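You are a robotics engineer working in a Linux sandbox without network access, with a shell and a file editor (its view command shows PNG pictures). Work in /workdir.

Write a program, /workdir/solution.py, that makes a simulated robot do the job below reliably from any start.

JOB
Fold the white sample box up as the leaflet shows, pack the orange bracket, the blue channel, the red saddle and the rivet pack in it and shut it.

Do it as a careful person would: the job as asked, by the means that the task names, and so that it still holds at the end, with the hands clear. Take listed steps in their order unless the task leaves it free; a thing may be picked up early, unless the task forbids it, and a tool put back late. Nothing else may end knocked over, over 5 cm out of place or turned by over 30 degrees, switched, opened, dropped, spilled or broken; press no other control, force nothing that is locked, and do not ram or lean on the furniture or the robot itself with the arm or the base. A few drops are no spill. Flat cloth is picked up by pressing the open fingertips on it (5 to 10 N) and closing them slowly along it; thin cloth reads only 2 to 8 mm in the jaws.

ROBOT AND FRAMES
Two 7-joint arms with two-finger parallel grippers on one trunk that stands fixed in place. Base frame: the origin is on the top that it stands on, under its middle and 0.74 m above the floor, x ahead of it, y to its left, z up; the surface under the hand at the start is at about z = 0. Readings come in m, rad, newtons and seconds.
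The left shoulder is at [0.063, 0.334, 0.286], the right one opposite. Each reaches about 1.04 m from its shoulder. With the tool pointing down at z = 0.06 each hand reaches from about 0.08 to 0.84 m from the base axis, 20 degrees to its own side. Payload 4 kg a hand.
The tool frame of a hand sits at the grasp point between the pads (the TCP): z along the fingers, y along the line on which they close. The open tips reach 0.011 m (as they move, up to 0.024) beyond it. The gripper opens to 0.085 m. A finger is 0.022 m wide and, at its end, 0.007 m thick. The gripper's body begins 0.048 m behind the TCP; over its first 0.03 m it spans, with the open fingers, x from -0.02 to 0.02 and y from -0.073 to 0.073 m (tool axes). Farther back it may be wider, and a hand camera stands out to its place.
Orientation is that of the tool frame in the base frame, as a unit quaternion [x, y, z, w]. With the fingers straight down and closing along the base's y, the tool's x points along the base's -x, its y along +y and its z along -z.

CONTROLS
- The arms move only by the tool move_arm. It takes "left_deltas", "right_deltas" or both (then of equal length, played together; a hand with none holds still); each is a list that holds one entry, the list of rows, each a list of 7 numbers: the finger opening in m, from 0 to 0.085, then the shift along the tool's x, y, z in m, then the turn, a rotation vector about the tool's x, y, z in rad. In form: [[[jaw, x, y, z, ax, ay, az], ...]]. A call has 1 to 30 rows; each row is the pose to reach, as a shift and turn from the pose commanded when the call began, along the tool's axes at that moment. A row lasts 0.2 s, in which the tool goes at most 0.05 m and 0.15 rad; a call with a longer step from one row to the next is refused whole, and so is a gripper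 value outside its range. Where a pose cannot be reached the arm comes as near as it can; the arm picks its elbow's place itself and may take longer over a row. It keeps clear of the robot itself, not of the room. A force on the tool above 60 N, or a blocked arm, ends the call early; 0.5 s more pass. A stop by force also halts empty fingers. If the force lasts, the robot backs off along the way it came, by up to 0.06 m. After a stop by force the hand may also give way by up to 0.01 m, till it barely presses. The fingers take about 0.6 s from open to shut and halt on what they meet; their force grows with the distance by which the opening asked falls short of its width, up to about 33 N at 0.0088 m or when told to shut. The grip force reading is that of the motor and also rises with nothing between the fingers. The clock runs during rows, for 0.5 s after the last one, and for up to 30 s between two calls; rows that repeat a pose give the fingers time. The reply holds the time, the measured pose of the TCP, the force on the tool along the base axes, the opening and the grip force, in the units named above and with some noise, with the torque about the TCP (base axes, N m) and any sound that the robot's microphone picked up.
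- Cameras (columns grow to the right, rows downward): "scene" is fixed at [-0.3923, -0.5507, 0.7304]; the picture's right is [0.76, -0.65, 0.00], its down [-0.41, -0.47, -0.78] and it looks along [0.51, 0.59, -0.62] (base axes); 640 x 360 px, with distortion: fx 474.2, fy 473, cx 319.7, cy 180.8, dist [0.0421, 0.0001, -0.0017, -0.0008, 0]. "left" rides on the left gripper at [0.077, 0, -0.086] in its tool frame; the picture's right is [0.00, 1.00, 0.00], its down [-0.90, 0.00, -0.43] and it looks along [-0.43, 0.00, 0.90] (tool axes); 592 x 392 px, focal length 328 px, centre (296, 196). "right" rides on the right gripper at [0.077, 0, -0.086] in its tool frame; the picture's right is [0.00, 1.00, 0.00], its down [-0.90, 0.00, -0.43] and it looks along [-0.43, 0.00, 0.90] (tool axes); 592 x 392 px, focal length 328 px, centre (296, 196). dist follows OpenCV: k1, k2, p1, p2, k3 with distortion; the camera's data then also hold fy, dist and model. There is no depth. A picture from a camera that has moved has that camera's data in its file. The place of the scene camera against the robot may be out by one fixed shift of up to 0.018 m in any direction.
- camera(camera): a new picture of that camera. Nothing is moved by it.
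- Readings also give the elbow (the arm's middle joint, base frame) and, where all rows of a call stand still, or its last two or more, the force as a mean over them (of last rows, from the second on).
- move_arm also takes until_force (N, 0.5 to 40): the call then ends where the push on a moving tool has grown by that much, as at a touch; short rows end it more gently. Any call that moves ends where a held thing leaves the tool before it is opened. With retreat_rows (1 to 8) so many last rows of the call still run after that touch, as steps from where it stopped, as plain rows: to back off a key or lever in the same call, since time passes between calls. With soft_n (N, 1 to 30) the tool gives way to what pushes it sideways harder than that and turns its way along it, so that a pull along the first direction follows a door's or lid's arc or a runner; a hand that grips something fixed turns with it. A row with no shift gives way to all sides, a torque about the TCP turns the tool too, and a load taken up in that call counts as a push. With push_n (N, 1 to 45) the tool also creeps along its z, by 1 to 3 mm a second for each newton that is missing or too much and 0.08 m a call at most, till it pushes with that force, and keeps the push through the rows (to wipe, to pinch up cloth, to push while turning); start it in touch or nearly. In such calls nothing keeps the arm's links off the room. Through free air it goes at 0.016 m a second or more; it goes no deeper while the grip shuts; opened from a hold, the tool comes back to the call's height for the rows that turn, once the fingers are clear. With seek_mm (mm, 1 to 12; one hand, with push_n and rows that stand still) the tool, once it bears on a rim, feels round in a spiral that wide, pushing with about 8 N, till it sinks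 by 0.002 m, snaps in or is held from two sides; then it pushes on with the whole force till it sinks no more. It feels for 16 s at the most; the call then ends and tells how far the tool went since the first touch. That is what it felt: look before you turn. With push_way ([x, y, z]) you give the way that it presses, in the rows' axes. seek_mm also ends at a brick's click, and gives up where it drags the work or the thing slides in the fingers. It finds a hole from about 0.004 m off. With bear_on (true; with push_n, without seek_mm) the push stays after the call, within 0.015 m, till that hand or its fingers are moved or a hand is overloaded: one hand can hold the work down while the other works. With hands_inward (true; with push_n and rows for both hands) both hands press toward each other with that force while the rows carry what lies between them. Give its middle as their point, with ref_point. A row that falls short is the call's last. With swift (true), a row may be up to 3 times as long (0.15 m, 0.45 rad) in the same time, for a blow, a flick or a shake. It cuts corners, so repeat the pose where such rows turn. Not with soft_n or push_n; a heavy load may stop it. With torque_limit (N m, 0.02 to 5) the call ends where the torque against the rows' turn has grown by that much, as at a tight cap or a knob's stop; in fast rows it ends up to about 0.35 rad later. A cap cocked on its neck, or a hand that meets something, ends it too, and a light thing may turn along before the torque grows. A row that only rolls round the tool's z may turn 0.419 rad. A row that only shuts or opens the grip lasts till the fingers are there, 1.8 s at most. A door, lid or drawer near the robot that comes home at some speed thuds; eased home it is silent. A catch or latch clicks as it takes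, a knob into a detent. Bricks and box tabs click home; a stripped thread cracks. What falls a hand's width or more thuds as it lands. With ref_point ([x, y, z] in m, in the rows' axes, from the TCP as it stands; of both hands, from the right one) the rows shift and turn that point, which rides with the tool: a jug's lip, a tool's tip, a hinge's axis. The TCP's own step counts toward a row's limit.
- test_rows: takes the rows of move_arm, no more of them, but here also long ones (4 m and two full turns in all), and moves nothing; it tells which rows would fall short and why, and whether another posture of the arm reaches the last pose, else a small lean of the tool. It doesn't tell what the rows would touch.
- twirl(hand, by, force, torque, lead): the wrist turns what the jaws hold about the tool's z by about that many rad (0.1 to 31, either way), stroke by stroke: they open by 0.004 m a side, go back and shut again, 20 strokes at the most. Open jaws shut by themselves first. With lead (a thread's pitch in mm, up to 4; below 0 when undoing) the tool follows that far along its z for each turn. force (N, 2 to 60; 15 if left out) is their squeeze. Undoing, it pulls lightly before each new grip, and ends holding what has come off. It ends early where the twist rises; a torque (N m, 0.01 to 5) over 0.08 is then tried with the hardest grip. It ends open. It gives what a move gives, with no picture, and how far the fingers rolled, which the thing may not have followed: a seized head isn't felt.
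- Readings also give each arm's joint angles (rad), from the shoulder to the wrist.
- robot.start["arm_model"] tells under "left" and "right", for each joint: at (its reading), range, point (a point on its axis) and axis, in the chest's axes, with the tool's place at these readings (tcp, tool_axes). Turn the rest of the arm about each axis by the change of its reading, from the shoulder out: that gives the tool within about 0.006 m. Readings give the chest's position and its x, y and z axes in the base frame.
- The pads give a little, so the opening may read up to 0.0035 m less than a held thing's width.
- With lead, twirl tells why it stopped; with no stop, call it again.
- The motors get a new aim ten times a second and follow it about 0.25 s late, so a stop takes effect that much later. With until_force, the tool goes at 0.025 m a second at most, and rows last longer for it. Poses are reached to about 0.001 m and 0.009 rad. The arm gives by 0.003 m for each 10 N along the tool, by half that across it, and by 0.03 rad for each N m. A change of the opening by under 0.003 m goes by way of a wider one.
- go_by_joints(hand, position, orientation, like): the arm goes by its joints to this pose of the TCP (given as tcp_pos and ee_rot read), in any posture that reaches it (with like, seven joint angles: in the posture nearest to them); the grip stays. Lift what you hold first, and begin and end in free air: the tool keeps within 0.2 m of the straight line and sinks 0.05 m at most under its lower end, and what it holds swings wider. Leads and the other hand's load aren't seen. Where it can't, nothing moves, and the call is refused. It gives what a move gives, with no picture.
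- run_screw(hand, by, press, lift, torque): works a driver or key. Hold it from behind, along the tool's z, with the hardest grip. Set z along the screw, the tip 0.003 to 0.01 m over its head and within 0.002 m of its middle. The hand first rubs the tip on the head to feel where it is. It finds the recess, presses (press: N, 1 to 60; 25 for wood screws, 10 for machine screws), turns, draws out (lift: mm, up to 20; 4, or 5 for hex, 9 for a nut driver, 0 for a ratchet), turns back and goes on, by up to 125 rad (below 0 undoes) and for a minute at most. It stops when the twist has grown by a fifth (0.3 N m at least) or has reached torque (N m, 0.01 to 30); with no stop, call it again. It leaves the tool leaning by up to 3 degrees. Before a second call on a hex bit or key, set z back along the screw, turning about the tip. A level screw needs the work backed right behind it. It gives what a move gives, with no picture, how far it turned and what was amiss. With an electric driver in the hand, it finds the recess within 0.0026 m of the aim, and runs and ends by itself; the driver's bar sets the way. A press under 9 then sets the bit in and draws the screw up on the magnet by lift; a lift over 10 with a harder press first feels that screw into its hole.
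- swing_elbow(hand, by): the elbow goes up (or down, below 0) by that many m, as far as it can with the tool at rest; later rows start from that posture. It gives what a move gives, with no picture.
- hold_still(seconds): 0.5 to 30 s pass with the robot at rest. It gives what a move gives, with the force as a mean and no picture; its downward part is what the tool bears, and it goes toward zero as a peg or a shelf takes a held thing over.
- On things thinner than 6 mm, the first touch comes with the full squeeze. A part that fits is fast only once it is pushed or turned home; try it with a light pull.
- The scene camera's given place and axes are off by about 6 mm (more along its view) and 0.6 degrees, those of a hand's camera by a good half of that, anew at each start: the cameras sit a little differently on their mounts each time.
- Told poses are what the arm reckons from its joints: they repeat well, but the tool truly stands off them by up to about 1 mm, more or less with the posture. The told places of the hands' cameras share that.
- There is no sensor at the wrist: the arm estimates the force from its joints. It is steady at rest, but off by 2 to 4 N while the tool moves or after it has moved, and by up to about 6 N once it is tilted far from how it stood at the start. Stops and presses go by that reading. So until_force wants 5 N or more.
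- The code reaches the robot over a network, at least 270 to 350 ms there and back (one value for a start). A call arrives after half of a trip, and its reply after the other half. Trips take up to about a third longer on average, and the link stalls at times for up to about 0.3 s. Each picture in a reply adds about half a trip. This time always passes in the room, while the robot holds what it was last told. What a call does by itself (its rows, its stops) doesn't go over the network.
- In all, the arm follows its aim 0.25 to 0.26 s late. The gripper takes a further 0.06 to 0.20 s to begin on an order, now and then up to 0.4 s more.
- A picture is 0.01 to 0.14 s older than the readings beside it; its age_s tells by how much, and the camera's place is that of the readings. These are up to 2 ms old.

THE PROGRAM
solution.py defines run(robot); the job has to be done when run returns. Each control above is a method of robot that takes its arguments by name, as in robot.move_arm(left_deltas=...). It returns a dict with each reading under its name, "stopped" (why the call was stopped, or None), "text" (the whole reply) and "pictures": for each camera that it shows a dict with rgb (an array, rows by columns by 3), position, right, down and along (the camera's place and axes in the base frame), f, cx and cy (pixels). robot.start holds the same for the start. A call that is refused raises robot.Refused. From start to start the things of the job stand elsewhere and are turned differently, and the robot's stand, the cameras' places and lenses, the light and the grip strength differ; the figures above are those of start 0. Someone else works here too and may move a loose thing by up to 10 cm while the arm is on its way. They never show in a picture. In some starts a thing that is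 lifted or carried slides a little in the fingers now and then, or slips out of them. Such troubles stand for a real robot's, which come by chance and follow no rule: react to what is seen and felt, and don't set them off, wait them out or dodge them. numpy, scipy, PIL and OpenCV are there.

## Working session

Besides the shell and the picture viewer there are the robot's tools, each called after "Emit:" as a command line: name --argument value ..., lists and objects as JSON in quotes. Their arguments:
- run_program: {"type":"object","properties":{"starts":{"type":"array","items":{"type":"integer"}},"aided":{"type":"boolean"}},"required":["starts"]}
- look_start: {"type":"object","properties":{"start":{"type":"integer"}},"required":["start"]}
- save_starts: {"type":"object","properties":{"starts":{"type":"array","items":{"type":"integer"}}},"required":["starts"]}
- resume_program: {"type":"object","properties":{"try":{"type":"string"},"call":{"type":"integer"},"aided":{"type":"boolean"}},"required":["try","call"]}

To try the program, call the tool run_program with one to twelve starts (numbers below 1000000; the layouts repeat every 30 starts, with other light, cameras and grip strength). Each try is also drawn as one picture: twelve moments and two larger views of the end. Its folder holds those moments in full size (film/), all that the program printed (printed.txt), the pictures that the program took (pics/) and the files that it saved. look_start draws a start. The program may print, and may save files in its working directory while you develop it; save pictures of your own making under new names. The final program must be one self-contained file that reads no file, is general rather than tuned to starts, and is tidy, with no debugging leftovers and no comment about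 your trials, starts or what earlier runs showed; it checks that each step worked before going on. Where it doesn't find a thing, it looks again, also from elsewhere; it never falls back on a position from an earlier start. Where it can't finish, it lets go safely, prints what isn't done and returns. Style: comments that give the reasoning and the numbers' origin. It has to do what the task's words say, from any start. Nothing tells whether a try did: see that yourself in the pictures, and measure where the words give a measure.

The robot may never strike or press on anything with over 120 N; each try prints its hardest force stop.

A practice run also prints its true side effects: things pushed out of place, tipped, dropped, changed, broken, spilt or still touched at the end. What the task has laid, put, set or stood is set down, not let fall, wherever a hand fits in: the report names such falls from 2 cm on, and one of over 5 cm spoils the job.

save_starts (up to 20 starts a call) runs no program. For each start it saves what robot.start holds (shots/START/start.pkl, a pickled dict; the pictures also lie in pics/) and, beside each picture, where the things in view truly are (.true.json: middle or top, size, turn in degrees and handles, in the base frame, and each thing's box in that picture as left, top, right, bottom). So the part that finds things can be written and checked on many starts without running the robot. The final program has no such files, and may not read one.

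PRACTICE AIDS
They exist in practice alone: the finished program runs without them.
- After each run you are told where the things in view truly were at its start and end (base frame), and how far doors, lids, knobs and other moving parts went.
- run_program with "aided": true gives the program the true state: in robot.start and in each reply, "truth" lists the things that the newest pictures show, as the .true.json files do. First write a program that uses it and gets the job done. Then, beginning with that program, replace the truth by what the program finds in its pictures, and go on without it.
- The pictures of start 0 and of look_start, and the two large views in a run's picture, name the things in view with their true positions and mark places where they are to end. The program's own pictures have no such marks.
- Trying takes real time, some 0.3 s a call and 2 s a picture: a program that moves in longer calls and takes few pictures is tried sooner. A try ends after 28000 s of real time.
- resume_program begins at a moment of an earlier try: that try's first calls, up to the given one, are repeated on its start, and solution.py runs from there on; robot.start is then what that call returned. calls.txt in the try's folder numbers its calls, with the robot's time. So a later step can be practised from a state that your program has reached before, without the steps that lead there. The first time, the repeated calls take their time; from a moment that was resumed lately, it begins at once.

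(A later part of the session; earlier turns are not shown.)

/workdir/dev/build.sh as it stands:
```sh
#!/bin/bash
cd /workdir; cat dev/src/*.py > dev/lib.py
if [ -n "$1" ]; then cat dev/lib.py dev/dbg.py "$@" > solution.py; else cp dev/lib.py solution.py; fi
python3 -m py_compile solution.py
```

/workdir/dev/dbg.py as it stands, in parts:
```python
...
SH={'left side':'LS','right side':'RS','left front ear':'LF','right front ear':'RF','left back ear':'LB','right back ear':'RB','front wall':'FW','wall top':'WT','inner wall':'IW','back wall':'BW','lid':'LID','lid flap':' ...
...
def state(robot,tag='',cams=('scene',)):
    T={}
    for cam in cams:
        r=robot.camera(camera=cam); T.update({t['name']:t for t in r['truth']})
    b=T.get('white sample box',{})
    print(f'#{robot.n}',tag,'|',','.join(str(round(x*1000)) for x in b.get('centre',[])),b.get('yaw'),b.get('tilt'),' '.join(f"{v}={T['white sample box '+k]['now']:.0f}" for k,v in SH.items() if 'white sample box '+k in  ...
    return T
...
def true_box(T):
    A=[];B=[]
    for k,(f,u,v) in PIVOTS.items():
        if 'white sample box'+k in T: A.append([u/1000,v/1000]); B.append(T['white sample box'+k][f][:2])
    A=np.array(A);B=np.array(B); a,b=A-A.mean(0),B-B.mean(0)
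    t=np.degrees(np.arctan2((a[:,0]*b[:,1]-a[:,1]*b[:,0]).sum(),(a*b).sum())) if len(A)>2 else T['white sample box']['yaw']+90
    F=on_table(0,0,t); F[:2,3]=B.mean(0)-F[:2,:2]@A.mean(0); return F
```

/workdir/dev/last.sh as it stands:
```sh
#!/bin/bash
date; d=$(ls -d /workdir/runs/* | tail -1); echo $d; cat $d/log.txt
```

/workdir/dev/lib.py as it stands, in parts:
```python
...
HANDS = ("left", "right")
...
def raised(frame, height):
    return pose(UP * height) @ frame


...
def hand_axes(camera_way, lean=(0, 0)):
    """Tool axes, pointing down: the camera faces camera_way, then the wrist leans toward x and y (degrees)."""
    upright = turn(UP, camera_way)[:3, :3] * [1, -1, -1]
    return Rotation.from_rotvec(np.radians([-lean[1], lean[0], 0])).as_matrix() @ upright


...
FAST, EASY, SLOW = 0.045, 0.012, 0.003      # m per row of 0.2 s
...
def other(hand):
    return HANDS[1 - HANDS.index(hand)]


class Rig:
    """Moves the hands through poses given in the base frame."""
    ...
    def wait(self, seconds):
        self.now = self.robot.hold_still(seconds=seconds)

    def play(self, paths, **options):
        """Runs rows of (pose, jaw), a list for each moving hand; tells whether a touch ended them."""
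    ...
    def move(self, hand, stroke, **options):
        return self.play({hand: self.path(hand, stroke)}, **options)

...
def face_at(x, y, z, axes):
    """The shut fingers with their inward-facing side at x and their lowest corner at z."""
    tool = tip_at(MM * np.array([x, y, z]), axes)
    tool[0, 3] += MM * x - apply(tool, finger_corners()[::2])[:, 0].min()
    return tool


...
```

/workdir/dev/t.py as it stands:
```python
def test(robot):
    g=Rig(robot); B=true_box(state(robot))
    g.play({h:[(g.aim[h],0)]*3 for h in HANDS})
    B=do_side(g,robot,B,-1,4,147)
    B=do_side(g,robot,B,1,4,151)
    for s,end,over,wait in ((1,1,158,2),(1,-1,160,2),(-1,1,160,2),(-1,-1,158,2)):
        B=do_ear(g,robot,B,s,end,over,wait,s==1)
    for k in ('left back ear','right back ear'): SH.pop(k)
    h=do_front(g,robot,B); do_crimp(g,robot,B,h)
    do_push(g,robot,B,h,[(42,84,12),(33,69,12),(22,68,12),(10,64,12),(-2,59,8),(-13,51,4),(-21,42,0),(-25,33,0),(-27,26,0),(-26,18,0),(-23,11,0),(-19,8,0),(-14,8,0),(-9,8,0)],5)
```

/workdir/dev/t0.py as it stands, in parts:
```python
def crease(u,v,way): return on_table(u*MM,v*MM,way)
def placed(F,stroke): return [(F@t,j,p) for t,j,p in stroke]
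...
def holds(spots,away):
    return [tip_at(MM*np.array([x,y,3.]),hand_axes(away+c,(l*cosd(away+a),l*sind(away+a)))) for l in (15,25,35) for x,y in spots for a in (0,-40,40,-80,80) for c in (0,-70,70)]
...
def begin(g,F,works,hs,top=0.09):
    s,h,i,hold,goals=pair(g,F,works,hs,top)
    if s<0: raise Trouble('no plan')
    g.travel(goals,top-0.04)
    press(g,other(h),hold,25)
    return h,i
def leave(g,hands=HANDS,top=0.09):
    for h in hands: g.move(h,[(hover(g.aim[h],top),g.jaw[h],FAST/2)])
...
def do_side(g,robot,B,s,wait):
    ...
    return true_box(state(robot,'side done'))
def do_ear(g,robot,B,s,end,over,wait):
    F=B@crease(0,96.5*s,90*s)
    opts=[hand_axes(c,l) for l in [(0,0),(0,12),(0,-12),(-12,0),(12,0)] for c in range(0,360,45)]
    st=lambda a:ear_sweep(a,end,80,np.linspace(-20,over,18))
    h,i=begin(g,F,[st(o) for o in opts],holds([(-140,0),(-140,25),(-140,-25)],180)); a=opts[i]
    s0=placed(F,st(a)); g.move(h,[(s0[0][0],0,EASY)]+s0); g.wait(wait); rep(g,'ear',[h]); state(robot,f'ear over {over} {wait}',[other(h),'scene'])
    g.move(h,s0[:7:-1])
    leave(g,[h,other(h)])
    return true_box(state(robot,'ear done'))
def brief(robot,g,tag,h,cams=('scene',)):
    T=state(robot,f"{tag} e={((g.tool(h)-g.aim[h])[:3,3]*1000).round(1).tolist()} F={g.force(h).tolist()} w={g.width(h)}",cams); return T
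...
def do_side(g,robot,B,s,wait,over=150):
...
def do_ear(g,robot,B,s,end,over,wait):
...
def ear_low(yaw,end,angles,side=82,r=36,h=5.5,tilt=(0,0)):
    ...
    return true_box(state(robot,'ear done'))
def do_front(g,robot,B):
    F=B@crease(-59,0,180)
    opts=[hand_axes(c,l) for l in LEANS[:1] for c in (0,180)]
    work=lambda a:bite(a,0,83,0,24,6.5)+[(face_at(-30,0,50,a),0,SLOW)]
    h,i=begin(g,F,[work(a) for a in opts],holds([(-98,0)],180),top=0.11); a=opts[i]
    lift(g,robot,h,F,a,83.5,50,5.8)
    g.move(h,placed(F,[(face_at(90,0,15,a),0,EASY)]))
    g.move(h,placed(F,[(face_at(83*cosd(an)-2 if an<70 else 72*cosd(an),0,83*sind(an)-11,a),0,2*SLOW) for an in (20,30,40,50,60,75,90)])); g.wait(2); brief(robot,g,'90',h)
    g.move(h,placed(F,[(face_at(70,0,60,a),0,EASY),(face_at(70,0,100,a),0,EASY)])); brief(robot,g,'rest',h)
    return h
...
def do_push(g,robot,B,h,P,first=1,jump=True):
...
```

Emit:
run_program --starts '[3]' --aided true

```text
start 3: the program ran to its end; ended at 130 s after 49 calls; force stops 0; side effects: none; picture: runs/029_start3/film.png
truly, at the start (base frame, m): white sample box middle [0.256, -0.02, 0.002], turned 83.0 degrees; orange bracket middle [0.185, -0.377, 0.014], turned -85.0 degrees; white sample box inside top [0.254, -0.02, 0.003], turned 83.0 degrees; blue channel middle [0.055, -0.24, 0.012], turned -4.0 degrees; red saddle middle [0.157, 0.201, 0.012], turned -139.0 degrees; rivet pack middle [0.337, -0.237, 0.012], turned 158.0 degrees; white sample box inner wall middle [0.379, -0.036, 0.002], turned to 0.0 degrees (shut 90.0, open 0.0); white sample box wall top middle [0.357, -0.033, 0.002], turned to -0.0 degrees (shut 90.0, open 0.0); white sample box front wall middle [0.334, -0.03, 0.002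], turned to -0.0 degrees (shut 90.0, open 0.0); white sample box right front ear middle [0.35, 0.085, 0.002], turned to 0.0 degrees (shut 90.0, open 0.0); white sample box left front ear middle [0.32, -0.145, 0.002], turned to 0.0 degrees (shut 90.0, open 0.0); white sample box right side middle [0.271, 0.095, 0.002], turned to 0.0 degrees (shut 90.0, open 0.0); white sample box left side middle [0.241, -0.135, 0.002], turned to 0.0 degrees (shut 90.0, open 0.0); white sample box back wall middle [0.178, -0.01, 0.002], turned to -0.0 degrees (shut 90.0, open 0.0); white sample box right back ear middle [0.193, 0.105, 0.002], turned to 0.0 degrees (shut 90.0, open 0.0); white sample box left back ear middle [0.163, -0.125, 0.002], turned to 0.0 degrees (shut 90.0, open 0.0)
truly, at the end (base frame, m): white sample box middle [0.255, -0.021, 0.002], turned 82.0 degrees; orange bracket middle [0.185, -0.377, 0.014], turned -85.0 degrees; blue channel middle [0.055, -0.24, 0.012], turned -4.0 degrees; rivet pack middle [0.337, -0.237, 0.012], turned 158.0 degrees; white sample box left front ear middle [0.302, -0.104, 0.025], turned to 85.9 degrees (shut 90.0, open 0.0); white sample box right side middle [0.269, 0.076, 0.021], turned to 84.5 degrees (shut 90.0, open 0.0); white sample box back wall middle [0.177, -0.01, 0.002], turned to 0.1 degrees (shut 90.0, open 0.0); white sample box right back ear middle [0.193, 0.092, 0.02], turned to -13.4 degrees (shut 90.0, open 0.0); white sample box left side middle [0.242, -0.12, 0.021], turned to 80.8 degrees (shut 90.0, open 0.0); white sample box front wall middle [0.333, -0.032, 0.002], turned to 0.0 degrees (shut 90.0, open 0.0); white sample box wall top middle [0.356, -0.035, 0.002], turned to -0.0 degrees (shut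 90.0, open 0.0); white sample box inner wall middle [0.378, -0.038, 0.002], turned to -0.0 degrees (shut 90.0, open 0.0); white sample box right front ear middle [0.348, 0.071, 0.02], turned to -13.4 degrees (shut 90.0, open 0.0); white sample box lid middle [0.105, 0.0, 0.002], turned to -0.1 degrees (shut 90.0, open 0.0); white sample box left back ear middle [0.165, -0.116, 0.02], turned to -17.8 degrees (shut 90.0, open 0.0); white sample box right lid wing middle [0.117, 0.105, 0.002], turned to -0.0 degrees (shut 90.0, open 0.0)
truly, parts that move: white sample box inner wall turns from 90 (shut) to 0 (open) degrees: 0 at the start, 0 to 0 on the way, -0 at the end; white sample box wall top turns from 90 (shut) to 0 (open) degrees: -0 at the start, -0 to -0 on the way, -0 at the end; white sample box front wall turns from 90 (shut) to 0 (open) degrees: -0 at the start, -0 to -0 on the way, 0 at the end; white sample box right front ear turns from 90 (shut) to 0 (open) degrees: 0 at the start, -30 to 0 on the way, -13.4 at the end; white sample box left front ear turns from 90 (shut) to 0 (open) degrees: 0 at the start, -36.4 to 151 on the way, 85.9 at the end; white sample box right side turns from 90 (shut) to 0 (open) degrees: 0 at the start, 0 to 146.3 on the way, 84.5 at the end; white sample box left side turns from 90 (shut) to 0 (open) degrees: 0 at the start, 0 to 148.2 on the way, 80.8 at the end; white sample box back wall turns from 90 (shut) to 0 (open) degrees: -0 at the start, -0 to 0.2 on the way, 0.1 at the end
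```

```bash
/workdir/dev/last.sh | grep -v -E "press|^pair"
```

```text
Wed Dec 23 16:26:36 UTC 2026
/workdir/runs/029_start3
#1  | 256,-20,2 83 0 
   edge 38.81 [5.8124, 0.3479, 0.3636] [1.3, 12.9, 3.6]
#9 bite e=[0.2,7.6,1.5] F=[0.3,16.5,9.7] w=0.0 | 256,-21,1 83 0 RS=46
#13 over e=[0.2,-0.6,2.3] F=[-0.5,1.5,6.3] w=0.0 | 255,-22,1 83 0 RS=146 RF=-30 RB=-30
#17 side done | 255,-22,2 83 0 RS=85 RF=-13 RB=-13
   edge 38.69 [5.6915, -0.2004, 0.0418] [1.6, -13.8, 1.9]
#24 bite e=[-2.3,-5.6,2.5] F=[0.6,-14.8,9.0] w=0.0 | 255,-21,1 82 0 LS=49 RS=85 RF=-13 RB=-13
#28 over e=[0.3,-0.2,2.4] F=[0.5,-3.9,6.6] w=0.0 | 255,-20,1 82 0 LS=148 RS=85 LF=-36 RF=-13 LB=-36 RB=-13
#32 side done | 255,-21,2 82 0 LS=86 RS=85 LF=-18 RF=-13 LB=-18 RB=-13
#38 5 e=[0.1,-0.4,-0.0] F=[0.1,-2.0,-0.5] w=0.0 | 255,-21,1 82 0 LS=86 RS=85 RF=-13 LB=-18 RB=-13
#40 27 e=[0.1,-0.4,-0.3] F=[1.0,-1.8,0.3] w=0.0 | 255,-21,1 82 0 LS=86 RS=85 LF=24 RF=-13 LB=-18 RB=-13
#42 49 e=[-0.2,-0.1,0.1] F=[1.3,-1.8,-0.4] w=0.0 | 255,-21,1 82 0 LS=86 RS=85 LF=48 RF=-13 LB=-18 RB=-13
#45 ear over 158 2 e=[-0.1,0.1,-0.2] F=[2.3,0.0,0.1] w=0.0 | 255,-21,1 82 0 LS=81 RS=84 LF=150 RF=-13 LB=-18 RB=-13
#49 ear done | 255,-21,2 82 0 LS=81 RS=84 LF=86 RF=-13 LB=-18 RB=-13
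Traceback (most recent call last):
  File "solution.py",line 421,in run
    try: test(robot)
         ~~~~^^^^^^^
  File "solution.py",line 589,in test
    B=do_ear(g,robot,B,s,end,over,wait,s==1)
  File "solution.py",line 549,in do_ear
    h,i=begin(g,F,[ear_low(o,end,an) for o in opts],holds([(-120,0),(-120,25),(-120,-25)],180)); a=opts[i]
        ~~~~~^^^^^^^^^^^^^^^^^^^^^^^^^^^^^^^^^^^^^^^^^^^^^^^^^^^^^^^^^^^^^^^^^^^^^^^^^^^^^^^^^^
  File "solution.py",line 462,in begin
    if s<0: raise Trouble('no plan')
            ^^^^^^^^^^^^^^^^^^^^^^^^
<run_path>.Trouble: no plan
```

```bash
cd /workdir; python3 - <<'E'
s=open('dev/t0.py').read()
i=s.rindex("def do_ear"); j=s.index("def do_front")
s=s[:i]+'''def do_ear(g,robot,B,s,end,over,wait,nudge=False):
    F=B@crease(0,96.5*s,90*s); an=np.linspace(-36,over,19)
    opts=[(y,t) for t in ((0,0),(0,-9),(0,9),(-6,-9),(-6,9)) for y in (0,180,30,-30,150,210)]
    h,i=begin(g,F,[ear_low(o,end,an,tilt=t) for o,t in opts],holds([(-120,0),(-120,25),(-120,-25)],180)); a,t=opts[i]
    s0=placed(F,ear_low(a,end,an,tilt=t)); s0=[(s0[0][0],0,2*EASY)]+s0
    g.move(h,s0)
    g.wait(wait); brief(robot,g,f'ear over {over} {wait}',h,[other(h)])
    back=ear_low(a,end,np.linspace(over,65,9),90,tilt=t)
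    if nudge:
        ax=hand_axes(a,t); back+=[(face_at(12,end*82,25,ax),0,EASY),(face_at(12,end*40,25,ax),0,EASY),(face_at(-0.5,end*40,25,ax),0,SLOW),(face_at(12,end*40,25,ax),0,SLOW)]
    g.move(h,placed(F,back))
    leave(g,[h,other(h)])
    return true_box(state(robot,'ear done'))
'''+s[j:]
open('dev/t0.py','w').write(s)
s=open('dev/t.py').read()
s=s.replace("""    g.play({h:[(g.aim[h],0)]*3 for h in HANDS})
    B=do_side(g,robot,B,-1,4,147)
    B=do_side(g,robot,B,1,4,151)
""","").replace("(1,1,158,2),","").replace("s==1)","end==-1)")
open('dev/t.py','w').write(s)
E
dev/build.sh dev/t0.py dev/t.py
```

```text
(no output)
```

Emit:
resume_program --try "029_start3" --call 48 --aided true

```text
start 3: the program ran to its end; ended at 319 s after 73 calls; force stops 0; side effects: pk box is still touched; picture: runs/030_start3/film.png
truly, at the start (base frame, m): white sample box middle [0.256, -0.02, 0.002], turned 83.0 degrees; orange bracket middle [0.185, -0.377, 0.014], turned -85.0 degrees; white sample box inside top [0.254, -0.02, 0.003], turned 83.0 degrees; blue channel middle [0.055, -0.24, 0.012], turned -4.0 degrees; red saddle middle [0.157, 0.201, 0.012], turned -139.0 degrees; rivet pack middle [0.337, -0.237, 0.012], turned 158.0 degrees; white sample box inner wall middle [0.379, -0.036, 0.002], turned to 0.0 degrees (shut 90.0, open 0.0); white sample box wall top middle [0.357, -0.033, 0.002], turned to -0.0 degrees (shut 90.0, open 0.0); white sample box front wall middle [0.334, -0.03, 0.002], turned to -0.0 degrees (shut 90.0, open 0.0); white sample box right front ear middle [0.35, 0.085, 0.002], turned to 0.0 degrees (shut 90.0, open 0.0); white sample box left front ear middle [0.32, -0.145, 0.002], turned to 0.0 degrees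 (shut 90.0, open 0.0); white sample box right side middle [0.271, 0.095, 0.002], turned to 0.0 degrees (shut 90.0, open 0.0); white sample box left side middle [0.241, -0.135, 0.002], turned to 0.0 degrees (shut 90.0, open 0.0); white sample box back wall middle [0.178, -0.01, 0.002], turned to -0.0 degrees (shut 90.0, open 0.0); white sample box right back ear middle [0.193, 0.105, 0.002], turned to 0.0 degrees (shut 90.0, open 0.0); white sample box left back ear middle [0.163, -0.125, 0.002], turned to 0.0 degrees (shut 90.0, open 0.0)
truly, at the end (base frame, m): white sample box middle [0.256, -0.023, 0.001], turned 82.0 degrees; orange bracket middle [0.185, -0.377, 0.014], turned -85.0 degrees; white sample box inside top [0.254, -0.023, 0.003], turned 82.0 degrees; blue channel middle [0.055, -0.24, 0.012], turned -4.0 degrees; red saddle middle [0.157, 0.201, 0.012], turned -139.0 degrees; rivet pack middle [0.337, -0.237, 0.012], turned 158.0 degrees; white sample box front wall middle [0.329, -0.033, 0.014], turned to 38.1 degrees (shut 90.0, open 0.0); white sample box back wall middle [0.177, -0.013, 0.001], turned to 0.2 degrees (shut 90.0, open 0.0); white sample box wall top middle [0.347, -0.035, 0.028], turned to 3.6 degrees (shut 90.0, open 0.0); white sample box inner wall middle [0.353, -0.036, 0.049], turned to 36.7 degrees (shut 90.0, open 0.0); white sample box left back ear middle [0.19, -0.091, 0.022], turned to 90.0 degrees (shut 90.0, open 0.0); white sample box right front ear middle [0.321, 0.043, 0.023], turned to 89.5 degrees (shut 90.0, open 0.0); white sample box left front ear middle [0.303, -0.104, 0.023], turned to 85.9 degrees (shut 90.0, open 0.0); white sample box right back ear middle [0.211, 0.06, 0.023], turned to 90.7 degrees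 (shut 90.0, open 0.0); white sample box left side middle [0.243, -0.12, 0.021], turned to 85.4 degrees (shut 90.0, open 0.0); white sample box lid middle [0.105, -0.003, 0.002], turned to 0.2 degrees (shut 90.0, open 0.0)
truly, parts that move: white sample box inner wall turns from 90 (shut) to 0 (open) degrees: 0 at the start, 0 to 73.1 on the way, 36.7 at the end; white sample box wall top turns from 90 (shut) to 0 (open) degrees: -0 at the start, -0 to 14.2 on the way, 3.6 at the end; white sample box front wall turns from 90 (shut) to 0 (open) degrees: -0 at the start, -0 to 86 on the way, 38.1 at the end; white sample box right front ear turns from 90 (shut) to 0 (open) degrees: 0 at the start, -30 to 156.4 on the way, 89.5 at the end; white sample box left front ear turns from 90 (shut) to 0 (open) degrees: 0 at the start, -36.4 to 151 on the way, 85.9 at the end; white sample box right side turns from 90 (shut) to 0 (open) degrees: 0 at the start, 0 to 146.3 on the way, 84.9 at the end; white sample box left side turns from 90 (shut) to 0 (open) degrees: 0 at the start, 0 to 148.2 on the way, 85.4 at the end; white sample box back wall turns from 90 (shut) to 0 (open) degrees: -0 at the start, -0 to 0.3 on the way, 0.2 at the end
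```

```bash
/workdir/dev/last.sh | grep -v -E "press|^pair"
```

```text
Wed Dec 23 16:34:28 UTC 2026
/workdir/runs/030_start3
#1  | 255,-21,2 82 0 LS=81 RS=84 LF=86 RF=-13 LB=-18
#8 ear over 160 2 e=[0.0,0.4,0.6] F=[-0.3,1.0,-0.1] w=0.0 | 255,-21,2 82 0 LS=84 RS=84 LF=86 RF=-13 LB=157 RB=-13
#12 ear done | 256,-21,2 82 0 LS=86 RS=84 LF=86 RF=-13 LB=90 RB=-13
#19 ear over 160 2 e=[-0.2,0.4,-0.4] F=[0.1,-1.2,0.7] w=0.0 | 256,-21,2 82 0 LS=86 RS=82 LF=87 RF=-13 LB=90 RB=158
#23 ear done | 256,-21,2 82 0 LS=86 RS=82 LF=86 LB=90 RB=91
#30 ear over 158 2 e=[0.3,-0.2,0.1] F=[0.0,-0.1,0.0] w=0.0 | 256,-22,1 82 0 LS=86 RS=82 LF=86 RF=156 LB=90 RB=91
#34 ear done | 255,-23,2 82 0 LS=86 RS=85 LF=86 RF=90 LB=90 RB=91
   edge 82.95 [5.2531, 0.0094, 1.2636] [10.0, -2.6, -0.5]
#42 bite e=[4.4,-0.5,2.6] F=[7.6,-1.4,2.3] w=0.0 | 255,-23,1 82 0 LS=86 LF=86 RF=90 FW=38 WT=12 IW=10
#46 90 e=[0.6,-0.3,0.3] F=[3.3,-0.7,-0.8] w=0.0 | 255,-23,1 82 0 LS=86 RS=85 LF=89 RF=90 FW=86 WT=6 IW=5
#48 rest e=[0.2,-0.1,0.8] F=[1.3,-0.4,-1.2] w=0.0 | 255,-23,1 82 0 LS=86 RS=85 LF=86 FW=47 WT=1 IW=1
solo right [1.0, 0.98] [1.0, 0.77]
#51 crimp e=[1.5,-0.0,2.5] F=[5.0,-0.3,6.0] w=0.0033 | 255,-23,1 82 0 LS=86 LF=86 RF=90 FW=14 WT=14 IW=73
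#53 rest e=[-0.2,-0.3,-0.2] F=[0.8,-0.1,-0.3] w=0.03 | 255,-23,1 82 0 LS=86 LF=86 RF=90 FW=39 WT=4 IW=37
solo right [1.0, 1.0] [0.75, -0.1]
#57 (-13,51,4) e=[-0.4,-0.6,-0.3] F=[1.6,-1.1,-0.6] w=0.0 | 255,-23,1 82 0 LS=85 LF=86 RF=90 FW=38 WT=4 IW=37
#59 (-21,42,0) e=[0.1,-0.4,0.1] F=[1.9,-0.9,-1.1] w=0.0 | 255,-23,1 82 0 LS=85 LF=86 RF=90 FW=38 WT=4 IW=37
#61 (-25,33,0) e=[-0.2,0.0,0.2] F=[2.5,-0.6,0.1] w=0.0 | 255,-23,1 82 0 LS=85 LF=86 RF=90 FW=38 WT=4 IW=37
#63 (-27,26,0) e=[-0.1,0.0,-0.3] F=[0.7,0.6,0.8] w=0.0 | 255,-23,1 82 0 LS=85 LF=86 RF=90 FW=38 WT=4 IW=37
#65 (-26,18,0) e=[0.6,-0.0,-0.0] F=[-1.0,0.6,0.1] w=0.0 | 255,-23,1 82 0 LS=85 RS=85 LF=86 RF=90 FW=38 WT=4 IW=37
#67 (-23,11,0) e=[0.6,-0.2,0.2] F=[-0.3,-1.2,1.6] w=0.0 | 256,-23,1 82 0 LS=85 RS=85 LF=86 RF=90 FW=38 WT=4 IW=37
#69 (-19,8,0) e=[-0.1,0.1,0.2] F=[0.5,-0.3,1.0] w=0.0 | 256,-23,1 82 0 LS=85 LF=86 RF=90 FW=38 WT=4 IW=37
#71 (-14,8,0) e=[0.1,-0.1,0.2] F=[0.7,0.4,0.2] w=0.0 | 256,-23,1 82 0 LS=85 LF=86 RF=90 FW=38 WT=4 IW=37
#73 (-9,8,0) e=[0.0,0.1,0.4] F=[0.4,0.2,-0.6] w=0.0 | 256,-23,1 82 0 LS=85 LF=86 RF=90 FW=38 WT=4 IW=37
```

```bash
cd /workdir; cat > dev/t.py <<'E'
def test(robot):
    g=Rig(robot); B=true_box(state(robot)); h='right'
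    for k in ('left back ear','right back ear'): SH.pop(k)
    do_push(g,robot,B,h,[(81,100,0),(81,58,0),(50,62,0),(12,70,5),(2,69,5),(-8,64,5),(-15,56,5),(-20,46,3),(-24,37,0),(-26,29,0),(-27,21,0),(-26,14,0),(-23,9,0),(-19,8,0),(-14,8,0),(-9,8,0)],4,False)
E
dev/build.sh dev/t0.py dev/t.py
```

```text
(no output)
```

Emit:
resume_program --try "030_start3" --call 95 --aided true

```text
start 3: the program ran to its end; ended at 291 s after 16 calls; force stops 0; side effects: pk box is still touched; pk box inner is still touched; picture: runs/031_start3/film.png
truly, at the start (base frame, m): white sample box middle [0.256, -0.02, 0.002], turned 83.0 degrees; orange bracket middle [0.185, -0.377, 0.014], turned -85.0 degrees; white sample box inside top [0.254, -0.02, 0.003], turned 83.0 degrees; blue channel middle [0.055, -0.24, 0.012], turned -4.0 degrees; red saddle middle [0.157, 0.201, 0.012], turned -139.0 degrees; rivet pack middle [0.337, -0.237, 0.012], turned 158.0 degrees; white sample box inner wall middle [0.379, -0.036, 0.002], turned to 0.0 degrees (shut 90.0, open 0.0); white sample box wall top middle [0.357, -0.033, 0.002], turned to -0.0 degrees (shut 90.0, open 0.0); white sample box front wall middle [0.334, -0.03, 0.002], turned to -0.0 degrees (shut 90.0, open 0.0); white sample box right front ear middle [0.35, 0.085, 0.002], turned to 0.0 degrees (shut 90.0, open 0.0); white sample box left front ear middle [0.32, -0.145, 0.002], turned to 0.0 degrees (shut 90.0, open 0.0); white sample box right side middle [0.271, 0.095, 0.002], turned to 0.0 degrees (shut 90.0, open 0.0); white sample box left side middle [0.241, -0.135, 0.002], turned to 0.0 degrees (shut 90.0, open 0.0); white sample box back wall middle [0.178, -0.01, 0.002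], turned to -0.0 degrees (shut 90.0, open 0.0); white sample box right back ear middle [0.193, 0.105, 0.002], turned to 0.0 degrees (shut 90.0, open 0.0); white sample box left back ear middle [0.163, -0.125, 0.002], turned to 0.0 degrees (shut 90.0, open 0.0)
truly, at the end (base frame, m): white sample box middle [0.255, -0.023, 0.001], turned 82.0 degrees; orange bracket middle [0.185, -0.377, 0.014], turned -85.0 degrees; white sample box inside top [0.253, -0.022, 0.003], turned 82.0 degrees; blue channel middle [0.055, -0.24, 0.012], turned -4.0 degrees; red saddle middle [0.157, 0.201, 0.012], turned -139.0 degrees; rivet pack middle [0.337, -0.237, 0.012], turned 158.0 degrees; white sample box inner wall middle [0.287, -0.027, 0.039], turned to 0.5 degrees (shut 90.0, open 0.0); white sample box wall top middle [0.309, -0.03, 0.04], turned to 91.3 degrees (shut 90.0, open 0.0); white sample box back wall middle [0.177, -0.012, 0.002], turned to 0.3 degrees (shut 90.0, open 0.0); white sample box front wall middle [0.313, -0.03, 0.021], turned to 91.8 degrees (shut 90.0, open 0.0); white sample box left back ear middle [0.19, -0.089, 0.02], turned to 90.1 degrees (shut 90.0, open 0.0); white sample box right back ear middle [0.21, 0.058, 0.021], turned to 90.8 degrees (shut 90.0, open 0.0); white sample box right front ear middle [0.311, 0.044, 0.021], turned to 112.1 degrees (shut 90.0, open 0.0); white sample box left front ear middle [0.291, -0.102, 0.021], turned to 112.6 degrees (shut 90.0, open 0.0); white sample box left side middle [0.242, -0.118, 0.021], turned to 90.7 degrees (shut 90.0, open 0.0); white sample box lid middle [0.104, -0.002, 0.002], turned to 0.2 degrees (shut 90.0, open 0.0)
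truly, parts that move: white sample box inner wall turns from 90 (shut) to 0 (open) degrees: 0 at the start, 0 to 15.7 on the way, 0.5 at the end; white sample box wall top turns from 90 (shut) to 0 (open) degrees: -0 at the start, -0 to 91.3 on the way, 91.3 at the end; white sample box front wall turns from 90 (shut) to 0 (open) degrees: -0 at the start, -0 to 91.9 on the way, 91.8 at the end; white sample box right front ear turns from 90 (shut) to 0 (open) degrees: 0 at the start, -13.4 to 156.4 on the way, 112.1 at the end; white sample box left front ear turns from 90 (shut) to 0 (open) degrees: 0 at the start, 0 to 112.6 on the way, 112.6 at the end; white sample box right side turns from 90 (shut) to 0 (open) degrees: 0 at the start, 0 to 85 on the way, 85 at the end; white sample box left side turns from 90 (shut) to 0 (open) degrees: 0 at the start, 0 to 90.7 on the way, 90.7 at the end; white sample box back wall turns from 90 (shut) to 0 (open) degrees: -0 at the start, -0 to 0.3 on the way, 0.3 at the end
```

```bash
/workdir/dev/last.sh | grep -v -E "press|^pair"
```

```text
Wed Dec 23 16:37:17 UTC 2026
/workdir/runs/031_start3
#1  | 255,-23,1 82 0 LS=86 RS=85 LF=86 LB=90 RB=91 FW=47 WT=1 IW=1
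solo right [1.0, 1.0] [0.75, -0.1]
#4 (2,69,5) e=[1.2,0.3,-0.3] F=[6.2,-1.4,0.1] w=0.0 | 255,-23,2 82 0 LS=85 LF=93 RF=93 FW=91 WT=10 IW=8
#6 (-8,64,5) e=[2.8,-0.0,1.3] F=[7.7,-1.2,1.9] w=0.0 | 255,-23,1 82 0 LS=84 LF=112 RF=110 FW=92 WT=22 IW=12
#8 (-15,56,5) e=[1.0,0.0,1.8] F=[4.0,-2.1,5.3] w=0.0 | 255,-23,1 82 0 LS=84 LF=112 RF=110 FW=92 WT=43 IW=12
#10 (-20,46,3) e=[0.3,0.7,2.1] F=[5.4,-0.6,4.7] w=0.0 | 255,-23,1 82 0 LS=84 LF=111 RF=110 FW=92 WT=66 IW=12
#12 (-24,37,0) e=[2.9,0.4,6.2] F=[7.0,-4.3,14.3] w=0.0 | 255,-23,1 82 0 LS=85 LF=110 RF=109 FW=92 WT=73 IW=16
#14 (-26,29,0) e=[4.6,0.3,13.5] F=[8.8,-6.9,30.2] w=0.0 | 255,-23,1 82 0 LS=86 LF=110 RF=109 FW=92 WT=76 IW=14
#16 (-27,21,0) e=[5.0,0.2,19.0] F=[3.9,-10.8,45.6] w=0.0 | 255,-23,1 82 0 LS=90 LF=112 RF=112 FW=92 WT=91
```

```bash
cd /workdir && ls dev dev/src && wc -l dev/src/*.py dev/*.py
```

```text
dev:
base0.py
boxposes.json
build.sh
dbg.py
last.sh
lib.py
mont.py
src
t.py
t0.py
tools.py

dev/src:
10_head.py
20_arm.py
30_rig.py
40_box.py
50_strokes.py
   74 dev/src/10_head.py
  112 dev/src/20_arm.py
  143 dev/src/30_rig.py
    5 dev/src/40_box.py
   47 dev/src/50_strokes.py
   56 dev/base0.py
   52 dev/dbg.py
  381 dev/lib.py
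   13 dev/mont.py
    4 dev/t.py
  149 dev/t0.py
   10 dev/tools.py
 1046 total
```

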